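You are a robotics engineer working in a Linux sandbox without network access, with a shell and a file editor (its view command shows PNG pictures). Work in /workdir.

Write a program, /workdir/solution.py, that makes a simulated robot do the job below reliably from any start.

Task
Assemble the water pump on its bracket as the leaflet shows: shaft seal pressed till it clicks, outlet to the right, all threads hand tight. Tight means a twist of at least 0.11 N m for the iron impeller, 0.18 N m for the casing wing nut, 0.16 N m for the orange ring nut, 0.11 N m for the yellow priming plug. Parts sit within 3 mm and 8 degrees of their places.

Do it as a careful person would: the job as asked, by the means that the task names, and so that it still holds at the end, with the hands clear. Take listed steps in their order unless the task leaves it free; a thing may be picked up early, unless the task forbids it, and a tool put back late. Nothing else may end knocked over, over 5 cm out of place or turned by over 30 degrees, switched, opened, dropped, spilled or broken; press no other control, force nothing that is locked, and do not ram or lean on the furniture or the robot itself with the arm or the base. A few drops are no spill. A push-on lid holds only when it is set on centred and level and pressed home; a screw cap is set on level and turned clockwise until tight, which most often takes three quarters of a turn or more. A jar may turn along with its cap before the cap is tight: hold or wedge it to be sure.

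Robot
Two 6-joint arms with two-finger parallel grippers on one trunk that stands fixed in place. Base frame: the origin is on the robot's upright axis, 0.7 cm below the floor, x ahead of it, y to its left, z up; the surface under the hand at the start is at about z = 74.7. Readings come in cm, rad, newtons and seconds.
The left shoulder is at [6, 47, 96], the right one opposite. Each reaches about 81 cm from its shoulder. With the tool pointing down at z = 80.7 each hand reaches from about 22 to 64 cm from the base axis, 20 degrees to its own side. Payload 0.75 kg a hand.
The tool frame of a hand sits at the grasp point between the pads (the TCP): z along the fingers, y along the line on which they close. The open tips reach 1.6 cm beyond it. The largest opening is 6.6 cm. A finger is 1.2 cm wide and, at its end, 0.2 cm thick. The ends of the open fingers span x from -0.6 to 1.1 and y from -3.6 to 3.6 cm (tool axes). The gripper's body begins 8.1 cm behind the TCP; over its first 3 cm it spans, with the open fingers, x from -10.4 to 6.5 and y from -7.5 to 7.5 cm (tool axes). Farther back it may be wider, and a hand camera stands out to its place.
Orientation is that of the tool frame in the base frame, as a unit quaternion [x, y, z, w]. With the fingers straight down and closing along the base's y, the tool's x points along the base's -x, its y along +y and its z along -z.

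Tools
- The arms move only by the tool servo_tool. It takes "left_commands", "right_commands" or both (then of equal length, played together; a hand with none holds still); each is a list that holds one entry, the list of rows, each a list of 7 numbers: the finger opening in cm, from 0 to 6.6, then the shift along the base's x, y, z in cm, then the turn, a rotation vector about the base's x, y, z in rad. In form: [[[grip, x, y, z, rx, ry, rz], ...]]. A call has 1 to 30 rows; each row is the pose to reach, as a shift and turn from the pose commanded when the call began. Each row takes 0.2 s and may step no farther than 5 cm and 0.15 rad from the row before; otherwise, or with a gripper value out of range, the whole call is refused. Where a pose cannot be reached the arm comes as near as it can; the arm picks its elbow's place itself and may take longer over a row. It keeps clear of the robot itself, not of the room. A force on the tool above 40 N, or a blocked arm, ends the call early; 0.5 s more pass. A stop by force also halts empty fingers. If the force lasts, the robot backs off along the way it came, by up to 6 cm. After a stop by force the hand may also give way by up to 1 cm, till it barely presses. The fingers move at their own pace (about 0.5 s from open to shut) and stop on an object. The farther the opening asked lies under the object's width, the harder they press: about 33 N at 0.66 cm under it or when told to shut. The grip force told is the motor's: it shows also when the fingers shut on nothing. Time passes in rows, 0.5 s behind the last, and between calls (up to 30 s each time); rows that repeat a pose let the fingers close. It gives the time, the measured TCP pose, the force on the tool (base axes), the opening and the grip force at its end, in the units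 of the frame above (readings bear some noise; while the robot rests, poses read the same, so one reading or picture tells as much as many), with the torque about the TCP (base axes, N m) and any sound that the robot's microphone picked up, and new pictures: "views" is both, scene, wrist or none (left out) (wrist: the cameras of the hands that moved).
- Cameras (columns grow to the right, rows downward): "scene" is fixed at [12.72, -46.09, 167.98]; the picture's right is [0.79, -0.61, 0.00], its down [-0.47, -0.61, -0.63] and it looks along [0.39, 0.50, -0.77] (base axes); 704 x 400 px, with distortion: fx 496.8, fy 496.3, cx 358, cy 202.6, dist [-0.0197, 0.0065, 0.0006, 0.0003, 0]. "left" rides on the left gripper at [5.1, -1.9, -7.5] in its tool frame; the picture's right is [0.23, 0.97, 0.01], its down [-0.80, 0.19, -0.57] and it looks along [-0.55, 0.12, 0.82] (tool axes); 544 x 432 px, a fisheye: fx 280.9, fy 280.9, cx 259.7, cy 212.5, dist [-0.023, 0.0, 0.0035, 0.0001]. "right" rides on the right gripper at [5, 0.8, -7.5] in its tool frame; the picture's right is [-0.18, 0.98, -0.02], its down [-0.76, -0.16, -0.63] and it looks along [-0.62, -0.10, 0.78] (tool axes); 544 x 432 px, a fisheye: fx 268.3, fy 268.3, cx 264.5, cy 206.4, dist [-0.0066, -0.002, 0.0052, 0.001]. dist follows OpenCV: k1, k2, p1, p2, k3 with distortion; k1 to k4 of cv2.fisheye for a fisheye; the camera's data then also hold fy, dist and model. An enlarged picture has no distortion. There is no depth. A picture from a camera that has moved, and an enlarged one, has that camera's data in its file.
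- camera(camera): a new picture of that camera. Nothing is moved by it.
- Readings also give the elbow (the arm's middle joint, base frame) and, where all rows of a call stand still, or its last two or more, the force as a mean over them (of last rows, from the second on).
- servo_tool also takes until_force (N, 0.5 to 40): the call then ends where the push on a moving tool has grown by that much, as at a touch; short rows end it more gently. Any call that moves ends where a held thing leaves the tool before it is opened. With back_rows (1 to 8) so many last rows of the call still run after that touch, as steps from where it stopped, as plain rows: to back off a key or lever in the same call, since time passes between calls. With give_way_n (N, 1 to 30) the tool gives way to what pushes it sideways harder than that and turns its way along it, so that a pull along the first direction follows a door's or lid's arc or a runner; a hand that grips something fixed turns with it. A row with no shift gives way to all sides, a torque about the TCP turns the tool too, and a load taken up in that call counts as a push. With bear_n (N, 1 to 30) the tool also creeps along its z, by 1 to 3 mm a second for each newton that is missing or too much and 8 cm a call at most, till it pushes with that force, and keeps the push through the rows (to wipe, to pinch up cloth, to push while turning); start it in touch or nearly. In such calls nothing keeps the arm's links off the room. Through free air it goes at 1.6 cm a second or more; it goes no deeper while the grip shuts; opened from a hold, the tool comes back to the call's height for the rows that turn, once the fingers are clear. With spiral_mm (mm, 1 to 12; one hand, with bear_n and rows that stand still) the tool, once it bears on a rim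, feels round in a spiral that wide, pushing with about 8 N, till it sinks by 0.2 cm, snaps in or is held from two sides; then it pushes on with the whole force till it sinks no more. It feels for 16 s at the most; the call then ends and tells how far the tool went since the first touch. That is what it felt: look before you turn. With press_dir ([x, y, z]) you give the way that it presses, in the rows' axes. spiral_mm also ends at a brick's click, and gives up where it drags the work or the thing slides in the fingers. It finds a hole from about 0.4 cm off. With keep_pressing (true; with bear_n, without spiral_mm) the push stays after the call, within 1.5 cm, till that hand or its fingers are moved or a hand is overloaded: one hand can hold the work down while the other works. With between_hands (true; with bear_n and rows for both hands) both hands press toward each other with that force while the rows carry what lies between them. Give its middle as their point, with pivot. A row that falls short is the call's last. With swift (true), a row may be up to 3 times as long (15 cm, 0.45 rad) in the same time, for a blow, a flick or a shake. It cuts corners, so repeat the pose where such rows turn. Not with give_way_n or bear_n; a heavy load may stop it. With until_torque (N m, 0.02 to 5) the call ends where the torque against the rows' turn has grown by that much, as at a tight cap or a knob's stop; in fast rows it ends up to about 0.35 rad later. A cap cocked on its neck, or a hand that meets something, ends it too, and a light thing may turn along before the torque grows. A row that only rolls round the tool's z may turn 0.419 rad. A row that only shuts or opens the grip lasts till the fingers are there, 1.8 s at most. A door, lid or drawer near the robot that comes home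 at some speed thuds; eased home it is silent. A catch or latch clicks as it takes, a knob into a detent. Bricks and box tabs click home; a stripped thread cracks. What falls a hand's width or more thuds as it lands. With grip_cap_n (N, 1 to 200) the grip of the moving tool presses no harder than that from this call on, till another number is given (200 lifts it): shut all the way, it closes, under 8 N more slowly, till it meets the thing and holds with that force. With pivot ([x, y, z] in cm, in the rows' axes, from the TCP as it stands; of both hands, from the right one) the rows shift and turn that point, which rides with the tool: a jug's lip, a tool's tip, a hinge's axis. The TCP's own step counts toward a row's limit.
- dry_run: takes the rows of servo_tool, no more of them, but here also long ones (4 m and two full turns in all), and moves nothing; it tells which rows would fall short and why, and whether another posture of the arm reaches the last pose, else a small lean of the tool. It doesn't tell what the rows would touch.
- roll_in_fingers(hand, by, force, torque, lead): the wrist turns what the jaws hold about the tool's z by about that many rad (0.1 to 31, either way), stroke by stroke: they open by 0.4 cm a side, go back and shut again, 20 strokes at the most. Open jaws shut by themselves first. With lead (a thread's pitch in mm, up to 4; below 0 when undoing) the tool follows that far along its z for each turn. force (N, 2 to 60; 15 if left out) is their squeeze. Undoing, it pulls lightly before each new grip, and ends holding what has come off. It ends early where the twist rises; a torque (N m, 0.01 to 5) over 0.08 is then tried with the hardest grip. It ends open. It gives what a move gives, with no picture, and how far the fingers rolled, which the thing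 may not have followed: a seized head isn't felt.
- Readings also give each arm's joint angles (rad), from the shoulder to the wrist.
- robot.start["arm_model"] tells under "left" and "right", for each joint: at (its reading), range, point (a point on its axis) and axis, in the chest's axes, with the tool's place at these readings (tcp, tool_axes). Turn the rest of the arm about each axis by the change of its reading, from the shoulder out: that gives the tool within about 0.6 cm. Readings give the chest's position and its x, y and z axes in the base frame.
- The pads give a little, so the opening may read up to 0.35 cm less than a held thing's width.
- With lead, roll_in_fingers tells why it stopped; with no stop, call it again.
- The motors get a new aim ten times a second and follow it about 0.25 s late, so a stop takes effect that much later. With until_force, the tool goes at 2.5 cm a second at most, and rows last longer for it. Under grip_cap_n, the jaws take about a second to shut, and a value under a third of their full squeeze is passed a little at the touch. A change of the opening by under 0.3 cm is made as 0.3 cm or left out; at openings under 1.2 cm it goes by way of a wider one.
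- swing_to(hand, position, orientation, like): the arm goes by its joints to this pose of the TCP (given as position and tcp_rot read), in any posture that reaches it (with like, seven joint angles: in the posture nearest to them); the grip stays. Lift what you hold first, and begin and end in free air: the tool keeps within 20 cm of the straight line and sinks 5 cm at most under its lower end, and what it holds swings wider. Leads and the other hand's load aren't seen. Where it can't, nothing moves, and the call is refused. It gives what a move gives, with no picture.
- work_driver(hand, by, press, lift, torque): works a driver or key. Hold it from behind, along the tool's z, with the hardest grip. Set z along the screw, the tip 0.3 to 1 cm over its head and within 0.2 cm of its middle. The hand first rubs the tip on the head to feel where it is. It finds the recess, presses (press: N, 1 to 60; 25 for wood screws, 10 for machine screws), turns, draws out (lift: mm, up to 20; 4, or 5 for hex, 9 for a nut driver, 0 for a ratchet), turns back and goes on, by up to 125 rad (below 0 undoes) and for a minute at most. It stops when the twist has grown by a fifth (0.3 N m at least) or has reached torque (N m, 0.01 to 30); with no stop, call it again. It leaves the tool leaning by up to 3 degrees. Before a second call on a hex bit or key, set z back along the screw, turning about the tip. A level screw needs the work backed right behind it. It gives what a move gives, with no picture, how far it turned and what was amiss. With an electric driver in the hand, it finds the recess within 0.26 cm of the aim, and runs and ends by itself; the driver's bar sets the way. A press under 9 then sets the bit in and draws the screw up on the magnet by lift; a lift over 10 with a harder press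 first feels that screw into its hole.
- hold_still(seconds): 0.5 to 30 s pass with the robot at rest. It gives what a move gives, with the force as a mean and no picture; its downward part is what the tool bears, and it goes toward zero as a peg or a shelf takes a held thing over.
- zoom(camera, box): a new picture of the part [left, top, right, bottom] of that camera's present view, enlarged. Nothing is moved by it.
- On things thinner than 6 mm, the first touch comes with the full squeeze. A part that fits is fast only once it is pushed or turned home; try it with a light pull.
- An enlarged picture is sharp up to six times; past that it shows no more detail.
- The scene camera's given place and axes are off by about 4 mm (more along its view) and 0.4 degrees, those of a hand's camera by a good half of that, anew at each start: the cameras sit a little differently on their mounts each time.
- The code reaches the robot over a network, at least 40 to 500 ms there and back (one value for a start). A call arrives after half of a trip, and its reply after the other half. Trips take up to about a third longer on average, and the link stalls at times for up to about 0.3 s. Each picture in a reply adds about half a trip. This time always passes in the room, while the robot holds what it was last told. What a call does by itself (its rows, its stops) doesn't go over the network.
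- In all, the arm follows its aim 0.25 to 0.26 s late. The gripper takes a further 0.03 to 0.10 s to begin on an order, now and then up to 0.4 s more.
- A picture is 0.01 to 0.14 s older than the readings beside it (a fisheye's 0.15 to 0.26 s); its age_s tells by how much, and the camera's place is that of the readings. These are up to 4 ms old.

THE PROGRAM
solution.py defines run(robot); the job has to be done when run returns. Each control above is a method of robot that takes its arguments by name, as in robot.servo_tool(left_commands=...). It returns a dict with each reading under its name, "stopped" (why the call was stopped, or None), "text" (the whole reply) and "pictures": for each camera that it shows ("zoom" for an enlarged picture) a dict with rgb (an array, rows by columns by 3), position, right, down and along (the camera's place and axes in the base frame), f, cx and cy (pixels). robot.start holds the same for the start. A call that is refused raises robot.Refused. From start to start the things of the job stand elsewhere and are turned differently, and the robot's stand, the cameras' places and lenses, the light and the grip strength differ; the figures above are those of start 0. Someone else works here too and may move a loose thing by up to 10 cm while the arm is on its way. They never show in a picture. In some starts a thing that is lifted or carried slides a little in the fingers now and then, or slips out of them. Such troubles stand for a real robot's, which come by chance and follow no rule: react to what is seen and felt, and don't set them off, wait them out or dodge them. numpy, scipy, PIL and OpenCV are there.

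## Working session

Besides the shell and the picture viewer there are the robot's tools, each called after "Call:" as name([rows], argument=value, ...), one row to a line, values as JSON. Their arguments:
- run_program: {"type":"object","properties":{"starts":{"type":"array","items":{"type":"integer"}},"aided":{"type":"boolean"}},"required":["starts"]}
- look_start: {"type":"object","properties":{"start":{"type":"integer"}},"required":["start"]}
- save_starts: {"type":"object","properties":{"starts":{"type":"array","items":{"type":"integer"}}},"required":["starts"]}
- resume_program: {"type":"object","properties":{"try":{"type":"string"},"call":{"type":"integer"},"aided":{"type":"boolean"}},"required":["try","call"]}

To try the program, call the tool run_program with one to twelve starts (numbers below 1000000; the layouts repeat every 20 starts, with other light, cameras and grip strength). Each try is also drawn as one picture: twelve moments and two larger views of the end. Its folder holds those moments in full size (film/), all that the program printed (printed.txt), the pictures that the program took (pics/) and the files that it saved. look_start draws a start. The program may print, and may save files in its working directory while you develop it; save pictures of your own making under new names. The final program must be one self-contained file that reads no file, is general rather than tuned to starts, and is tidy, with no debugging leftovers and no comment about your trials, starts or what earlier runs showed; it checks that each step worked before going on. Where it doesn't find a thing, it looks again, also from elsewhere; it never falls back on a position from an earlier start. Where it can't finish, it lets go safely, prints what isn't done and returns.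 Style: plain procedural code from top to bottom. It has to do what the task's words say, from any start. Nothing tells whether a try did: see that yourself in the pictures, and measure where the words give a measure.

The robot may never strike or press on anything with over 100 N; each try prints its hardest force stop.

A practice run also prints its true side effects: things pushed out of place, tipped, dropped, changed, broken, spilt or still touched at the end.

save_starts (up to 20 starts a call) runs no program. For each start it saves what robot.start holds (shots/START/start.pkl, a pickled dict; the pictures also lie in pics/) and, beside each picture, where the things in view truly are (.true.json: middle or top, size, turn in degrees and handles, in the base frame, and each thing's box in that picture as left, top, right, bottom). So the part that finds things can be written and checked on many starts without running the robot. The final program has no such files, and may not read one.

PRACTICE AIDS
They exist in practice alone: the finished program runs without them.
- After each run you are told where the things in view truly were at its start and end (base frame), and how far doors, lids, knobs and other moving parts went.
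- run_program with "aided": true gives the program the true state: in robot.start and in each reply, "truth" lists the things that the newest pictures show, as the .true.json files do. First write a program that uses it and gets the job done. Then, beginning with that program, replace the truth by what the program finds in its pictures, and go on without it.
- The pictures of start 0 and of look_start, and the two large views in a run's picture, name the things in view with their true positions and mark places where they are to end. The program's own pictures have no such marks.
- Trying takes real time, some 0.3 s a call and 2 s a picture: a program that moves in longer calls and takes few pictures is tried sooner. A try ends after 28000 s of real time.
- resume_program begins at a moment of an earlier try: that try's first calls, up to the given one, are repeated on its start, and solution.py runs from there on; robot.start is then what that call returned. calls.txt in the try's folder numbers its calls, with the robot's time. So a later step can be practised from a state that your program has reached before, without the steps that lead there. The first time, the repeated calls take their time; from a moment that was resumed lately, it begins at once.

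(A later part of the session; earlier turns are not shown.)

```bash
cd /workdir; ls; cd dev; ls; wc -l src/*; cat b build.sh 2>/dev/null; cat ../build.sh 2>/dev/null
```

```text
__pycache__
dev
pics
runs
shots
solution.py
start0
__pycache__
b
ba.py
build.sh
cam.py
devtail.py
e1.py
e2.py
e3.py
e4.py
e5.py
e6.py
fiterr.py
fiterr2.py
kin.py
lib.py
m.png
m2.png
m3.png
mont.py
o0
o1
offline.py
par
sfm.py
sh.py
src
t1.py
t2.py
t3.py
t4.py
t5.py
t6.py
t7.py
t8.py
t9.py
t_br.py
t_cal.py
t_cal2.py
t_det.py
t_f2.py
t_fing.py
t_hull.py
t_p1.py
t_p2.py
t_p3.py
t_p4.py
t_servo.py
t_servo2.py
t_servo3.py
t_show.py
t_st.py
tune.py
  246 src/10_geometry.py
  140 src/14_solids.py
   53 src/15_shapes.py
  228 src/20_motion.py
  155 src/25_fit.py
  162 src/30_calib.py
  186 src/35_find.py
   97 src/38_search.py
  102 src/40_plan.py
  136 src/45_handle.py
 1505 total
#!/bin/bash
/workdir/dev/build.sh dev/${1:-e1}.py
#!/bin/bash
# usage: build.sh [experiment file]  (no argument: final program)
cd /workdir
if [ -z "$1" ]; then cat dev/src/*.py > solution.py; else (echo 'import os; os.environ["OPENBLAS_NUM_THREADS"]="1"'; cat dev/src/*.py dev/devtail.py "$@") > solution.py; fi
(echo 'import os; os.environ["OPENBLAS_NUM_THREADS"]="1"'; cat dev/src/*.py dev/devtail.py dev/offline.py) > dev/lib.py
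python3 -m py_compile solution.py
```

```bash
cd /workdir/dev; cat src/10_geometry.py src/14_solids.py src/15_shapes.py
```

```text
"""Assemble the water pump on its bracket with two arms and their hand cameras.

Lengths are in cm, angles in rad, and a pose is a 4 x 4 matrix in the base frame.
"""
from functools import cache, lru_cache, reduce
from operator import itemgetter

import cv2
import numpy as np
from numpy.linalg import inv, norm
from scipy import ndimage, sparse
from scipy.sparse.csgraph import connected_components
from scipy.spatial import ConvexHull, KDTree
from scipy.spatial.transform import Rotation

cv2.setNumThreads(1)

HANDS = ("left", "right")
OTHER = {"left": "right", "right": "left"}
UP = np.array([0.0, 0.0, 1.0])

LINK = {}    # the robot and its latest readings
ARM = {}     # per hand: calibration, commanded pose and grip
ROOM = {"size": 1.0}    # size of the kit, bench height, obstacles
BODY = {}    # per thing: its kind, its pose, the hand that holds it and whether it is mounted


class Setback(Exception):
    """A step has not worked out."""


# ---------------------------------------------------------------- geometry

def frame(turn=(0, 0, 0), shift=(0, 0, 0)):
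    """Pose(s) from rotation vector(s) and shift(s)."""
    turn, shift = np.broadcast_arrays(np.asarray(turn, float), np.asarray(shift, float))
    pose = np.zeros(turn.shape[:-1] + (4, 4))
    matrix = Rotation.from_rotvec(turn.reshape(-1, 3).copy()).as_matrix()
    pose[..., :3, :3] = matrix.reshape(turn.shape + (3,))
    pose[..., :3, 3] = shift
    pose[..., 3, 3] = 1
    return pose


def spin(axis, angle):
    """Pose(s) turned about the x (0), y (1) or z (2) axis."""
    angle = np.asarray(angle, float)
    i, j = (axis + 1) % 3, (axis + 2) % 3
    pose = np.zeros(angle.shape + (4, 4)) + np.eye(4)
    pose[..., i, i] = pose[..., j, j] = np.cos(angle)
    pose[..., j, i] = np.sin(angle)
    pose[..., i, j] = -np.sin(angle)
    return pose


def shifted(pose, shift):
    return frame(shift=shift) @ pose


def nudged(pose, twist):
    """The pose turned about its own origin by twist[:3] and shifted by twist[3:]."""
    twist = np.asarray(twist, float)
    result = frame(twist[..., :3]) @ pose
    result[..., :3, 3] = pose[..., :3, 3] + twist[..., 3:]
    return result


def twist_between(start, end):
    """The twist that nudges start into end."""
    turn = end[..., :3, :3] @ np.swapaxes(start[..., :3, :3], -1, -2)
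    return np.concatenate([Rotation.from_matrix(turn).as_rotvec(), end[..., :3, 3] - start[..., :3, 3]], -1)


def carry_points(pose, points):
    return np.asarray(points, float) @ np.swapaxes(pose[..., :3, :3], -1, -2) + (
        pose[:3, 3] if pose.ndim == 2 else pose[..., None, :3, 3])


def unit(vectors):
    return vectors / (norm(vectors, axis=-1, keepdims=True) + 1e-12)


def wrapped(angle, period=2 * np.pi):
    return (angle + period / 2) % period - period / 2


def yaw_of(pose):
    return np.arctan2(pose[..., 1, 0], pose[..., 0, 0])


def tilt_of(pose):
    return np.arccos(np.clip(pose[..., 2, 2], -1, 1))


def combinations(*values):
    """Every combination of the values, as one flat array for each."""
    return [grid.ravel() for grid in np.meshgrid(*values, indexing="ij")]


# ---------------------------------------------------------------- arms

UPPER_ARM, FOREARM, TOOL_LENGTH, ELBOW_CRANK = 30.585, 30.0, 19.98, 0.196
FULL_OPEN = 6.6


def forward(hand, joints):
    """Tool pose(s) for six joint angles, counted alike for both arms."""
    waist, shoulder, elbow, twist, pitch, roll = np.moveaxis(np.asarray(joints, float), -1, 0)
    return (frame(shift=ARM[hand]["shoulder"]) @ spin(2, waist) @ spin(1, shoulder + ELBOW_CRANK)
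            @ frame(shift=UP * UPPER_ARM) @ spin(1, elbow - ELBOW_CRANK) @ frame(shift=UP * FOREARM)
            @ spin(2, twist) @ spin(1, pitch) @ spin(2, roll) @ frame(shift=UP * TOOL_LENGTH))


def wrist_offset(hand, tool):
    return tool[..., :3, 3] - TOOL_LENGTH * tool[..., :3, 2] - ARM[hand]["shoulder"]


def inverse(hand, tool):
    """Joint angles for tool pose(s); the arm is stretched where the pose is too far."""
    wrist = wrist_offset(hand, tool)
    cosine = (np.sum(wrist ** 2, -1) - UPPER_ARM ** 2 - FOREARM ** 2) / (2 * UPPER_ARM * FOREARM)
    bend = np.arccos(np.clip(cosine, -1, 1))
    waist = np.arctan2(wrist[..., 1], wrist[..., 0])
    lift = (np.arctan2(norm(wrist[..., :2], axis=-1), wrist[..., 2])
            - np.arctan2(FOREARM * np.sin(bend), UPPER_ARM + FOREARM * np.cos(bend)))
    rest = spin(1, -lift - bend) @ spin(2, -waist) @ tool
    return np.stack([waist, lift - ELBOW_CRANK, bend + ELBOW_CRANK,
                     np.arctan2(rest[..., 1, 2], rest[..., 0, 2]), tilt_of(rest),
                     np.arctan2(rest[..., 2, 1], -rest[..., 2, 0])], -1)


def heading(hand, point):
    """Direction from the shoulder to the point(s), seen from above."""
    offset = np.asarray(point)[..., :2] - ARM[hand]["shoulder"][:2]
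    return np.arctan2(offset[..., 1], offset[..., 0])


def leaning(point, direction, lean, roll=0.0):
    """Tool pose(s) at the point with the fingers leaning from straight down toward the direction."""
    return frame(shift=point) @ spin(2, direction) @ spin(1, np.pi - np.asarray(lean)) @ spin(2, roll)


def command(name, **arguments):
    reply = getattr(LINK["robot"], name)(**arguments)
    if "left_position" in reply:
        LINK["readings"] = reply
    return reply


def read_pose(hand):
    """The tool pose as the motors tell it."""
    readings = LINK["readings"]
    return frame(Rotation.from_quat(readings[hand + "_tcp_rot"]).as_rotvec(), readings[hand + "_position"])


def gap_of(hand):
    return LINK["readings"][hand + "_finger_gap"]


def with_offsets(hand, pose, offsets):
    joints = inverse(hand, pose)
    return forward(hand, joints + offsets) @ inv(forward(hand, joints)) @ pose


def tool_pose(hand):
    """Where the tool truly is."""
    return ARM[hand]["base"] @ with_offsets(hand, read_pose(hand), ARM[hand]["offsets"])


def as_read(hand, pose):
    """What the motors read when the tool truly is at the pose(s)."""
    return with_offsets(hand, inv(ARM[hand]["base"]) @ pose, -ARM[hand]["offsets"])


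def begin(robot):
    start = robot.start
    LINK.update(robot=robot, readings=start)
    for hand in HANDS:
        lens = {key: value for key, value in start["pictures"][hand].items() if key != "rgb"}
        ARM[hand] = dict(shoulder=np.add(start["chest position"], start["arm_model"][hand]["point"][1]),
                         offsets=np.zeros(6), base=np.eye(4), slack=np.zeros(6), grip=FULL_OPEN, lens=lens,
                         size=start["pictures"][hand]["rgb"].shape[1::-1],
                         mount=inv(read_pose(hand)) @ given_pose(lens), aim=read_pose(hand), cast=0)


# ---------------------------------------------------------------- cameras

def given_pose(picture):
    axes = np.column_stack([picture["right"], picture["down"], picture["along"]])
    return frame(Rotation.from_matrix(axes).as_rotvec(), picture["position"])


def fisheye_gain(view, angle):
    return 1 + sum(k * angle ** (2 * n + 2) for n, k in enumerate(view["dist"]))


def project(view, points):
    """Pixels of base-frame points in a hand picture or an enlarged one."""
    local = carry_points(inv(view["pose"]), points)
    if view.get("model") == "fisheye":
        radius = norm(local[..., :2], axis=-1, keepdims=True) + 1e-9
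        angle = np.arctan2(radius, local[..., 2:])
        flat = local[..., :2] / radius * angle * fisheye_gain(view, np.minimum(angle, 1.3))
    else:
        flat = local[..., :2] / np.maximum(local[..., 2:], 1e-3)
    return flat * [view["f"], view.get("fy", view["f"])] + [view["cx"], view["cy"]]


def lens_rays(view, pixels):
    """Unit rays through the pixels, in the camera's own axes."""
    flat = (np.asarray(pixels, float) - [view["cx"], view["cy"]]) / [view["f"], view.get("fy", view["f"])]
    radius = norm(flat, axis=-1, keepdims=True) + 1e-9
    angle = np.arctan(radius)
    if view.get("model") == "fisheye":
        for _ in range(6):
            angle = radius / fisheye_gain(view, angle)
    return np.concatenate([flat / radius * np.sin(angle), np.cos(angle)], -1)


def camera_now(hand):
    return dict(ARM[hand]["lens"], pose=tool_pose(hand) @ ARM[hand]["mount"])


def as_view(camera, picture):
    """A picture with its camera's true pose and the state of both grippers."""
    view = dict(picture, camera=camera, grippers={hand: (tool_pose(hand), gap_of(hand)) for hand in HANDS})
    if camera in HANDS:
        view.update(pose=camera_now(camera)["pose"], read=read_pose(camera))
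    else:
        view.update(pose=given_pose(picture))
    return view


def snapshot(hand):
    return as_view(hand, command("camera", camera=hand)["pictures"][hand])


def close_up(hand, points, margin=0.5):
    """An enlarged picture that holds the points and a margin around them."""
    spots = np.reshape(points, (-1, 1, 3)) + margin * np.vstack([np.eye(3), -np.eye(3)])
    size = np.array(ARM[hand]["size"])
    pixels = np.clip(project(camera_now(hand), spots.reshape(-1, 3)), 0, size)
    half = np.clip(np.ptp(pixels, axis=0).max() / 2, 40, size.min() / 2)
    middle = np.clip((pixels.min(0) + pixels.max(0)) / 2, half, size - half)
    box = [int(value) for value in np.r_[middle - half, middle + half]]
    return as_view(hand, command("zoom", camera=hand, box=box)["pictures"]["zoom"])


# ---------------------------------------------------------------- solids

def lathe(outline, at=(0, 0, 0), turn=(0, 0, 0)):
    """A solid of revolution; the outline runs anticlockwise as radius, height, radius, height ..."""
    return dict(outline=np.reshape(outline, (-1, 2)).astype(float), half=0, pose=frame(turn, at))


def prism(outline, half, at=(0, 0, 0), turn=(0, 0, 0)):
    """An outline in x and z, drawn out by half to either side along y."""
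    return dict(lathe(outline, at, turn), half=half)


def loft(*sections):
    """The convex solid through rectangles given as z, least x, greatest x, least y, greatest y."""
    corners = np.array([[(x0, y0, z), (x1, y0, z), (x1, y1, z), (x0, y1, z)] for z, x0, x1, y0, y1 in sections], float)
    return dict(corners=corners, pose=np.eye(4))


def around(angles, *pieces):
    return [dict(piece, pose=spin(2, angle) @ piece["pose"]) for angle in angles for piece in pieces]


def piece_distance(piece, points):
    local = carry_points(inv(piece["pose"]), points).astype(np.float32)
    if "corners" in piece:
        planes = ConvexHull(piece["corners"].reshape(-1, 3)).equations.astype(np.float32)
        return reduce(np.maximum, (local @ plane[:3] + plane[3] for plane in planes))
    x, z = local[:, 0] if piece["half"] else np.hypot(local[:, 0], local[:, 1]), local[:, 2]
    nearest, inside = np.full(len(x), 1e4, np.float32), np.zeros(len(x), bool)
    for (x0, z0), (x1, z1) in zip(piece["outline"].tolist(), np.roll(piece["outline"], -1, 0).tolist()):
        dx, dz, u, v = x1 - x0, z1 - z0, x - x0, z - z0
        inside ^= ((z0 > z) != (z1 > z)) & ((v * dx - u * dz) * dz > 0)
        if piece["half"] or x0 or x1:
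            share = np.clip((u * dx + v * dz) / (dx * dx + dz * dz), 0, 1)
            nearest = np.minimum(nearest, (u - share * dx) ** 2 + (v - share * dz) ** 2)
    distance = np.where(inside, -np.sqrt(nearest), np.sqrt(nearest))
    return np.maximum(distance, abs(local[:, 1]) - piece["half"]) if piece["half"] else distance


def piece_edges(piece, eye):
    """Middles and spans of short bits of the piece's creases, and of its contour as seen from the eye."""
    curves = np.zeros((2, 0, 3))
    if "corners" in piece:
        corners = piece["corners"]
        ends = np.vstack([corners[:1], corners[:-1]]), np.vstack([np.roll(corners[:1], 1, 1), corners[1:]])
    else:
        corner, following = piece["outline"], np.roll(piece["outline"], -1, 0)
        normal = unit((following - corner)[:, ::-1] * [1, -1])
        sharp = corner[np.sum(normal * np.roll(normal, 1, 0), 1) < 0.9]
        if piece["half"]:
            ends = [np.vstack([np.insert(points, 1, side * piece["half"], 1) for points, side in run])
                    for run in ([(corner, 1), (corner, -1), (sharp, 1)], [(following, 1), (following, -1), (sharp, -1)])]
        else:
            def revolved(points, angles):
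                return np.stack(np.broadcast_arrays(points[:, :1] * np.cos(angles), points[:, :1] * np.sin(angles),
                                                    points[:, 1:]), -1).reshape(-1, 3)

            x, y, z = carry_points(inv(piece["pose"]), eye)
            convex = normal[:, 0] > 0.1
            cosine = np.sum(normal * (corner - [0, z]), 1)[convex] / (normal[convex, 0] * np.hypot(x, y) + 1e-9)
            angles = np.arctan2(y, x) + np.arccos(np.clip(cosine, -1, 1))[:, None] * [1, -1]
            last = np.where(abs(cosine[:, None]) < 1, following[convex], corner[convex])
            ends = revolved(corner[convex], angles), revolved(last, angles)
            angles = np.arange(120) * np.pi / 60
            curves = revolved(sharp, angles), revolved(sharp * [np.pi / 60, 0], angles + np.pi / 2)
    start, span = ends[0].reshape(-1, 1, 3), (ends[1] - ends[0]).reshape(-1, 1, 3) / 24
    points = np.vstack([curves[0], (start + span * np.arange(0.5, 24)[:, None]).reshape(-1, 3)])
    return carry_points(piece["pose"], points), np.vstack([curves[1], np.repeat(span[:, 0], 24, 0)]) @ piece["pose"][:3, :3].T


@cache
def solid(kind):
    """The kind's signed distance on a grid, its bounds, and points on its skin."""
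    points = np.vstack([piece_edges(piece, 30 * UP)[0] for piece in SHAPES[kind]])
    low, high = points.min(0), points.max(0)
    cell = (np.prod(high - low + 0.5) / 1.5e5) ** (1 / 3)
    axes = [np.arange(a - 3 * cell, b + 4 * cell, cell) for a, b in zip(low, high)]
    nodes = np.column_stack(combinations(*axes))
    grid = reduce(np.minimum, (piece_distance(piece, nodes) for piece in SHAPES[kind]))
    skin = nodes[abs(grid) < cell / 2]
    skin = skin[np.argsort(-norm(skin - (low + high) / 2, axis=1))]
    skin = skin[np.unique(np.round(skin / max(0.25, 3 * cell)), axis=0, return_index=True)[1]]
    return dict(grid=grid.reshape([len(axis) for axis in axes]), origin=low - 3 * cell, cell=cell, low=low, high=high, skin=skin)


def size_of(kind):
    return 1.0 if kind in ("finger", "gripper") else ROOM["size"]


def distance_to(kind, pose, points):
    """Signed distance of the points from a solid at the pose(s)."""
    shape, size = solid(kind), size_of(kind)
    index = (carry_points(inv(pose), points) / size - shape["origin"]) / shape["cell"]
    inner = np.clip(index, 0, np.array(shape["grid"].shape) - 1)
    near = ndimage.map_coordinates(shape["grid"], inner.reshape(-1, 3).T, order=1).reshape(inner.shape[:-1])
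    return size * np.copysign(np.hypot(near, norm(index - inner, axis=-1) * shape["cell"]), near)


def skin_of(kind, pose):
    return carry_points(pose, solid(kind)["skin"] * size_of(kind))


def gripper_solids(tool, gap):
    tip, finger = tool @ frame(shift=TIP), frame(shift=[0, gap / 2, 0])
    return [("finger", tip @ finger), ("finger", tip @ np.diag([1.0, -1, 1, 1]) @ finger), ("gripper", tool)]


def in_sight(points, eye, solids):
    """Which of the points no solid hides from the eye."""
    seen = np.ones(len(points), bool)
    rays, far = unit(eye - points), norm(eye - points, axis=1) - 2.5
    for kind, pose in solids:
        shape = solid(kind)
        offset = carry_points(pose, (shape["low"] + shape["high"]) / 2) - points
        ahead = np.sum(offset * rays, 1)
        chord = np.sqrt(np.maximum(norm(shape["high"] - shape["low"]) ** 2 / 3.6 - np.sum(offset ** 2, 1) + ahead ** 2, 0))
        along, end = np.maximum(ahead - chord, shape["cell"]), np.minimum(ahead + chord, far)
        for _ in range(30):
            live = np.flatnonzero(seen & (along < end))
            if not len(live):
                break
            distance = distance_to(kind, pose, points[live] + along[live, None] * rays[live])
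            seen[live] = distance > -0.2 * shape["cell"]
            along[live] += np.maximum(distance, 0.7 * shape["cell"] + 0.03 * along[live])
    return seen


def standing(without=None):
    """The known solids that no hand holds."""
    return [(body["kind"], body["pose"]) for name, body in BODY.items() if name != without and not body["hand"]]


def assembly(without=None):
    return [(body["kind"], body["pose"]) for name, body in BODY.items() if name != without and body["mounted"]]


def load_of(hand):
    return next((body for body in BODY.values() if body["hand"] == hand), None)


# ---------------------------------------------------------------- the gripper and the kit

ORDER = ["seal", "shim", "impeller", "gasket", "diffuser", "neck ring", "casing", "wing nut 1", "wing nut 2", "wing nut 3",
         "washer", "plug", "valve", "hose tail", "ring nut"]
STUD_ANGLES = np.radians([90, -30, -150])
STUD_CIRCLE = 5.8
PORT = np.array([0, -6.35, 4.28])
QUARTER = np.pi / 2
TIP = np.array([0.35, 0.05, 1.5])    # middle of the fingers' ends in the tool frame


def ring(inner, outer, height, bevel):
    return lathe([inner + bevel, 0, outer - bevel, 0, outer, bevel, outer, height - bevel,
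                  outer - bevel, height, inner + bevel, height, inner, height - bevel, inner, bevel])


SHAPES = {
    "finger": [loft((0, -0.505, 0.505, -0.01, 0.15), (-4.6, -2.105, 1.405, 0.45, 2.2)),
               loft((-4.6, -2.1, 1.4, 0.45, 2.2), (-6.5, -3, 2.5, 0.8, 2.6), (-9, -2.5, 1.7, 1.0, 2.7))],
    "gripper": [loft((-7.3, -2.3, 1.9, -7.6, 7.6), (-10.2, -4.1, 1.9, -7.6, 7.6)),
                loft((-10, -4, 2.2, -2.8, 2.8), (-21, -3.5, 3, -3.2, 3.2)),
                loft((-9.4, -11, -9.5, -2.8, 2.8), (-12, -11.8, -3, -2.8, 2.8), (-14, -8.5, -3, -2.8, 2.8)),
                loft((-7, 4.8, 6.4, -3, 3), (-9.4, 1.5, 6.4, -3, 3))],
    "bracket": [lathe([0, -2.75, 4, -2.75, 4, -0.77, 5.5, -0.77, 5.5, 0, 4.5, 0, 4.5, 0.3, 4.4, 0.4, 4.3, 0.4, 4.2, 0.3,
                       4.2, 0, 0.59, 0, 0.59, 2.35, 0.46, 2.5, 0, 2.5]),
                *around(STUD_ANGLES, lathe([0, -0.77, 0.88, -0.77, 0.88, -0.01, 0.29, -0.01, 0.29, 5.8, 0.175, 6, 0, 6],
                                           (STUD_CIRCLE, 0, 0))),
                prism([-7.25, -3.3, 7.25, -3.3, 7.25, -2.75, -7.25, -2.75], 7.25)],
    "seal": [lathe([0.62, 0, 1.25, 0, 1.25, 0.32, 1.12, 0.32, 1.12, 0.87, 1.22, 0.87, 1.22, 1.16, 0.62, 1.16])],
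    "shim": [ring(0.615, 1.115, 0.2, 0.042)],
    "impeller": [lathe([0.62, 0, 3.35, 0, 3.35, 0.3, 0.96, 0.3, 0.96, 2.43, 0.81, 2.58, 0, 2.58, 0, 1.4, 0.62, 1.4])],
    "gasket": [ring(4.6, 5.2, 0.3, 0.06)],
    "diffuser": [lathe([3.7, 0, 4.14, 0, 4.14, 3, 3.94, 3.2, 1.52, 3.2, 1.52, 4.87, 1.42, 4.97, 1.19, 4.97, 1.19, 2.9,
                        3.7, 2.9])],
    "neck ring": [ring(1.53, 2.16, 0.55, 0.09)],
    "casing": [lathe([4.55, 0, 5.2, 0, 5.2, 0.43, 4.92, 0.7, 4.92, 3.64, 4.53, 4.13, 2, 4.13, 2, 6.6, 1.92, 6.73,
                      1.58, 6.73, 1.58, 3.75, 4.55, 3.6]),
               *around(STUD_ANGLES, lathe([0.33, 0, 0.765, 0, 0.765, 4.3, 0.48, 4.3, 0.33, 4.15], (STUD_CIRCLE, 0, 0))),
               lathe([0.8, 4.6, 1.24, 4.6, 1.24, 9.04, 0.8, 9.04], (0, 0, 1.79), (QUARTER, 0, 0)),
               lathe([0.685, -1.6, 1.107, -2, 1.107, 0, 0.685, 0], PORT)],
    "wing nut": [lathe([0.315, 0, 0.67, 0, 0.562, 0.865, 0.315, 0.865]),
                 *around([0, np.pi], prism([0.45, 0.16, 0.67, 0.16, 1.42, 0.78, 1.435, 1.28, 1.325, 1.5, 0.71, 1.5,
                                            0.45, 0.865], 0.124))],
    "washer": [ring(0.68, 1.1, 0.25, 0.045)],
    "plug": [lathe([0, 0, 0.535, 0, 0.655, 0.12, 0.655, 1.08, 1.125, 1.08, 1.125, 1.48, 0, 1.48]),
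             prism([-1.09, 1.48, 1.09, 1.48, 1.09, 2.85, -1.09, 2.85], 0.25)],
    "valve": [lathe([0, 0, 1.35, 0, 1.5, 0.15, 1.5, 0.72, 1.98, 0.72, 1.98, 1.02, 0.79, 1.02, 0.79, 2.12, 0.645, 2.27,
                     0, 2.27])],
    "hose tail": [lathe([0.85, 0, 1.97, 0, 1.97, 0.355, 1.2, 0.355, 1.2, 4.2, 1.055, 4.38, 0.85, 4.38])],
    "ring nut": [lathe([2.05, 0, 2.58, 0, 2.58, 1.92, 2.39, 2.1, 1.27, 2.1, 1.27, 1.72, 2.05, 1.72])],
}
```

```bash
cd /workdir/dev; cat src/20_motion.py
```

```text
# ---------------------------------------------------------------- motion

def joints_now(hand):
    return inverse(hand, read_pose(hand))


def joints_for(hand, pose):
    return inverse(hand, as_read(hand, pose))


def lag_of(joints):
    """How far friction keeps each moving joint behind its aim."""
    load = 0.59 * np.sin(joints[1] + ELBOW_CRANK) + 0.34 * np.sin(joints[1] + joints[2]) + 0.03
    return np.array([0.0015, 0.021 * abs(load), 0.002, 0, 0, 0])


def play(hand, aims, grip=None, **options):
    """Command a run of aims, one a row, with one finger opening for all or for each."""
    arm = ARM[hand]
    aims = np.reshape(aims, (-1, 4, 4))
    grips = np.clip(np.ones(len(aims)) * (arm["grip"] if grip is None else grip), 0, FULL_OPEN)
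    for first in range(0, len(aims), 30):
        part = slice(first, first + 30)
        twists = twist_between(arm["aim"], aims[part])
        rows = np.c_[grips[part], twists[:, 3:], twists[:, :3]].round(6).tolist()
        reply = command("servo_tool", **{hand + "_commands": [rows]}, **options)
        arm.update(aim=read_pose(hand) if reply["stopped"] else aims[part][-1], grip=rows[-1][0])
        if reply["stopped"]:
            break
    return reply


def paced(poses, pace):
    """Thin a dense run of poses out to rows of at most that many cm, easing in and out."""
    steps = twist_between(poses[:-1], poses[1:])
    cost = np.maximum(norm(steps[:, :3], axis=1) / 0.13, norm(steps[:, 3:], axis=1) / pace)
    along = np.r_[0, np.cumsum(cost)]
    ease = min(0.4, along[-1] / 3)
    marks = np.linspace(ease, along[-1] - ease, int(np.ceil(along[-1] - 2 * ease)) + 1)
    return poses[np.r_[np.searchsorted(along, marks) if along[-1] > 0.5 else [], len(poses) - 1].astype(int)]


def with_slack(hand, path):
    """The aims under which the joints follow the path in spite of their friction."""
    slack, aims = ARM[hand]["slack"], []
    for joints, step in zip(path, np.diff(path, axis=0, prepend=path[:1])):
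        slack = np.clip(slack + 10 * step, -lag_of(joints), lag_of(joints))
        aims.append(joints + slack)
    return np.array(aims)


def follow(hand, stations, grip=None, pace=4.0, trust=1.0, **options):
    """Move the joints through the stations; then shift the believed aim by that share of what was missed."""
    arm = ARM[hand]
    stations = np.vstack([joints_now(hand), stations])
    path = np.vstack([np.linspace(a, b, 2 + int(abs(b - a).max() / 0.003)) for a, b in zip(stations, stations[1:])])
    aims = with_slack(hand, path)
    lead_in = np.linspace(inverse(hand, arm["aim"]), aims[0], 50)
    reply = play(hand, paced(forward(hand, np.vstack([lead_in, aims])), pace), grip, **options)
    arm["slack"] = aims[-1] - path[-1]
    if not reply["stopped"]:
        arm["aim"] = nudged(arm["aim"], trust * twist_between(forward(hand, path[-1]), read_pose(hand)))
    return reply


def swing(hand, goal, grip=None, pace=4.0):
    """Go to a true pose by the joints."""
    return follow(hand, joints_for(hand, goal), grip, pace)


def trim(hand, goal, grip=None):
    """One short step that brings the finger tips to their place in the goal, sparing joints that would have to turn back."""
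    arm, joints, tip = ARM[hand], joints_now(hand), frame(shift=TIP)
    weight = np.repeat([50.0, 300.0], 3)
    slopes = twist_between(forward(hand, joints) @ tip, forward(hand, joints + 1e-4 * np.eye(6)) @ tip) * weight / 1e-4
    miss = twist_between(tool_pose(hand) @ tip, goal @ tip) * weight
    effort = np.array([60.0, 40, 40, 20, 20, 10])
    for _ in range(2):
        step = np.linalg.solve(slopes @ slopes.T + np.diag(effort ** 2), slopes @ miss)
        effort[step * arm["slack"] < 0] *= np.array([3, 20, 2, 1, 1, 1])[step * arm["slack"] < 0]
    step *= min(1, 0.03 / (abs(step).max() + 1e-9))
    slack = np.clip(arm["slack"] + np.array([1, 10, 1, 0, 0, 0]) * step * (abs(step) > 0.0005), -lag_of(joints), lag_of(joints))
    aim = inverse(hand, arm["aim"]) + step + slack - arm["slack"]
    arm["slack"] = slack
    return play(hand, forward(hand, aim), grip)


def tip_miss(hand, goal):
    return carry_points(goal, TIP) - carry_points(tool_pose(hand), TIP)


def settle(hand, goal, tolerance=0.05, tries=6):
    for _ in range(tries):
        if norm(tip_miss(hand, goal) * [1, 1, 0.4]) < tolerance:
            break
        trim(hand, goal)


def sink(hand, goal, step=0.15, patience=0.3, steer=1.0):
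    """Go down to the goal in short steps until that much of the way has been refused. Returns the height left."""
    refused = 0.0
    for _ in range(60):
        miss = tip_miss(hand, goal)
        if miss[2] > -0.04 or refused > patience:
            break
        down = min(step, -miss[2])
        trim(hand, shifted(goal, miss * [steer - 1, steer - 1, -1] - down * UP))
        refused = max(0.0, refused + 0.8 * down - (tip_miss(hand, goal)[2] - miss[2]))
    return -tip_miss(hand, goal)[2]


# ---------------------------------------------------------------- keeping clear

def strain(hand, tools):
    """How awkward the tool pose(s) are for the arm; infinite where it cannot get there."""
    _, shoulder, elbow, twist, pitch, roll = np.moveaxis(inverse(hand, tools) - ARM[hand]["offsets"], -1, 0)
    shares = np.array([(norm(wrist_offset(hand, tools), axis=-1) - 55.5) / 3.8, (0.65 - pitch) / 0.4, (pitch - 1.7) / 0.4,
                       (abs(twist) - 1.4) / 1.2, (abs(roll) - 2.2) / 0.65, (shoulder - 1.0) / 0.17, (elbow - 2.5) / 0.4])
    return np.where(shares.max(0) < 1, 2 * np.sum(np.maximum(shares, 0) ** 2, 0) + 0.03 * abs(roll), np.inf)


@cache
def feelers(kind):
    """Points on a finger or on the gripper's body, densest at the finger's end."""
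    points = np.vstack([piece_edges(SHAPES[kind][0], UP)[0], solid(kind)["skin"]])
    spacing = 0.3 * 2.0 ** np.digitize(-points[:, 2:], [1.2, 4.7]) if kind == "finger" else np.full((len(points), 1), 1.8)
    return points[np.unique(np.c_[np.round(points / spacing), spacing], axis=0, return_index=True)[1]]


def gripper_points(gap):
    return np.vstack([carry_points(pose, feelers(kind)) for kind, pose in gripper_solids(np.eye(4), gap)])


def room_at(points, without=None, most=3.0):
    """Distance of each point from the nearest thing, the bench aside."""
    room = np.minimum(ROOM["obstacles"].query(points, distance_upper_bound=most)[0], most)
    for kind, pose in standing(without):
        near = norm(points - middle_of(kind, pose), axis=-1) < 0.6 * norm(solid(kind)["high"] - solid(kind)["low"]) + most
        if near.any():
            room[near] = np.minimum(room[near], distance_to(kind, pose, points[near]))
    return room


def crowding(tools, gap, without=None, margin=0.3, load=None):
    """0 where the gripper at the pose(s) has all the room it wants, 1 where it touches something."""
    own = gripper_points(gap)
    if load:
        own = np.vstack([own, skin_of(load["kind"], load["held"])[::3]])
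    points = carry_points(tools, own)
    room = np.minimum(room_at(points, without), points[..., 2] - ROOM["bench"] + 0.3)
    return max(0.0, np.max(1 - room / np.minimum(margin + 0.12 * norm(own - TIP, axis=1), 2.5)))


def price_of(crowded):
    return 2 * crowded ** 2 + 60 * max(crowded - 0.8, 0)


def cheapest(costs, surcharge, patience=150):
    """Index and total of the cheapest choice, reckoning the surcharge only for those that may still win."""
    best = None, np.inf
    for flat in np.argsort(costs, axis=None)[:patience]:
        index = np.unravel_index(flat, costs.shape)
        if costs[index] >= best[1] - 0.1:
            break
        best = min(best, (index, costs[index] + surcharge(*index)), key=itemgetter(1))
    return best


def raised(hand, tool, height):
    """The tool pose lifted by that much, and drawn in as far as the arm needs."""
    wrist = wrist_offset(hand, tool) + height * UP
    return shifted(tool, height * UP - unit(wrist * [1, 1, 0]) * max(0, norm(wrist) - 59.6))


def rise(hand, height, grip=None, pace=1.0):
    follow(hand, [joints_for(hand, raised(hand, tool_pose(hand), share * height)) for share in (0.3, 0.6, 1)], grip, pace)


def travel(hand, goal, grip=None):
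    """Go up, over and down to the goal, as low as the things on the way allow."""
    park(OTHER[hand])
    start, load, best = tool_pose(hand), load_of(hand), (np.inf, None)
    for height in (0, 5, 9, 13, 17, 22, 28):
        lifts = [max(ROOM["bench"] + height - pose[2, 3], least) for pose, least in ((start, 0), (goal, 1))]
        stations = joints_for(hand, np.array([start, raised(hand, start, lifts[0] / 2), raised(hand, start, lifts[0]),
                                              raised(hand, goal, lifts[1]), raised(hand, goal, lifts[1] / 2), goal]))
        way = paced(forward(hand, np.linspace(stations[2], stations[3], 200) + ARM[hand]["offsets"]), 2.0)
        best = min(best, (crowding(way, max(gap_of(hand), grip or 0), margin=2.5, load=load), stations), key=itemgetter(0))
        if best[0] < 0.2 or norm(twist_between(start, goal) * [10, 10, 6, 1, 1, 0]) < 1.5:
            break
    follow(hand, best[1][1:], grip, 2.5 if load else 3.5)


def park(hand):
    goal = leaning(ARM[hand]["shoulder"] + [24, 0, 6], 0.0, 0.1)
    if norm(tool_pose(hand)[:3, 3] - goal[:3, 3]) > 8:
        lifted = raised(hand, tool_pose(hand), max(0, goal[2, 3] - 6 - tool_pose(hand)[2, 3]))
        follow(hand, joints_for(hand, np.array([lifted, goal])))


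def viewpoint(point, distance, hands=HANDS, wish=None):
    """A hand and its pose for a free look at the point, from about the direction that is wished for."""
    direction, lean = combinations(np.arange(0, 2 * np.pi, np.pi / 12), np.arange(-0.45, 0.8, 0.15))
    ray = unit(np.array([-0.3, 0, 1]))
    tools = np.array([leaning(point, direction, lean) @ frame(shift=-ARM[hand]["mount"][:3, 3] - distance * ray) for hand in hands])
    sides = -tools[0, :, :3, :3] @ ray
    costs = np.array([strain(hand, own) + 0.01 * norm(tool_pose(hand)[:3, 3] - point) for hand, own in zip(hands, tools)])
    costs += 4 * abs(sides[:, 2] - 0.85) if wish is None else 6 * norm(sides - unit(wish), axis=1)
    screens = [(kind, pose) for kind, pose in standing() if norm(middle_of(kind, pose)[:2] - point[:2]) > 2]

    def surcharge(side, number):
        hidden = not in_sight(point[None], point + distance * sides[number], screens)[0]
        return 3 * hidden + price_of(crowding(tools[side, number], FULL_OPEN, margin=2.5))

    index, cost = cheapest(costs, surcharge)
    if cost > 20:
        raise Setback("no hand can look there")
    return hands[index[0]], tools[index]


def look_at(point, radius, hands=HANDS, wish=None):
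    """Take a hand's camera to the point for an enlarged picture."""
    hand, tool = viewpoint(point, 15 + radius, hands, wish)
    travel(hand, tool, FULL_OPEN)
    command("hold_still", seconds=0.5)
    return close_up(hand, point, radius)
```

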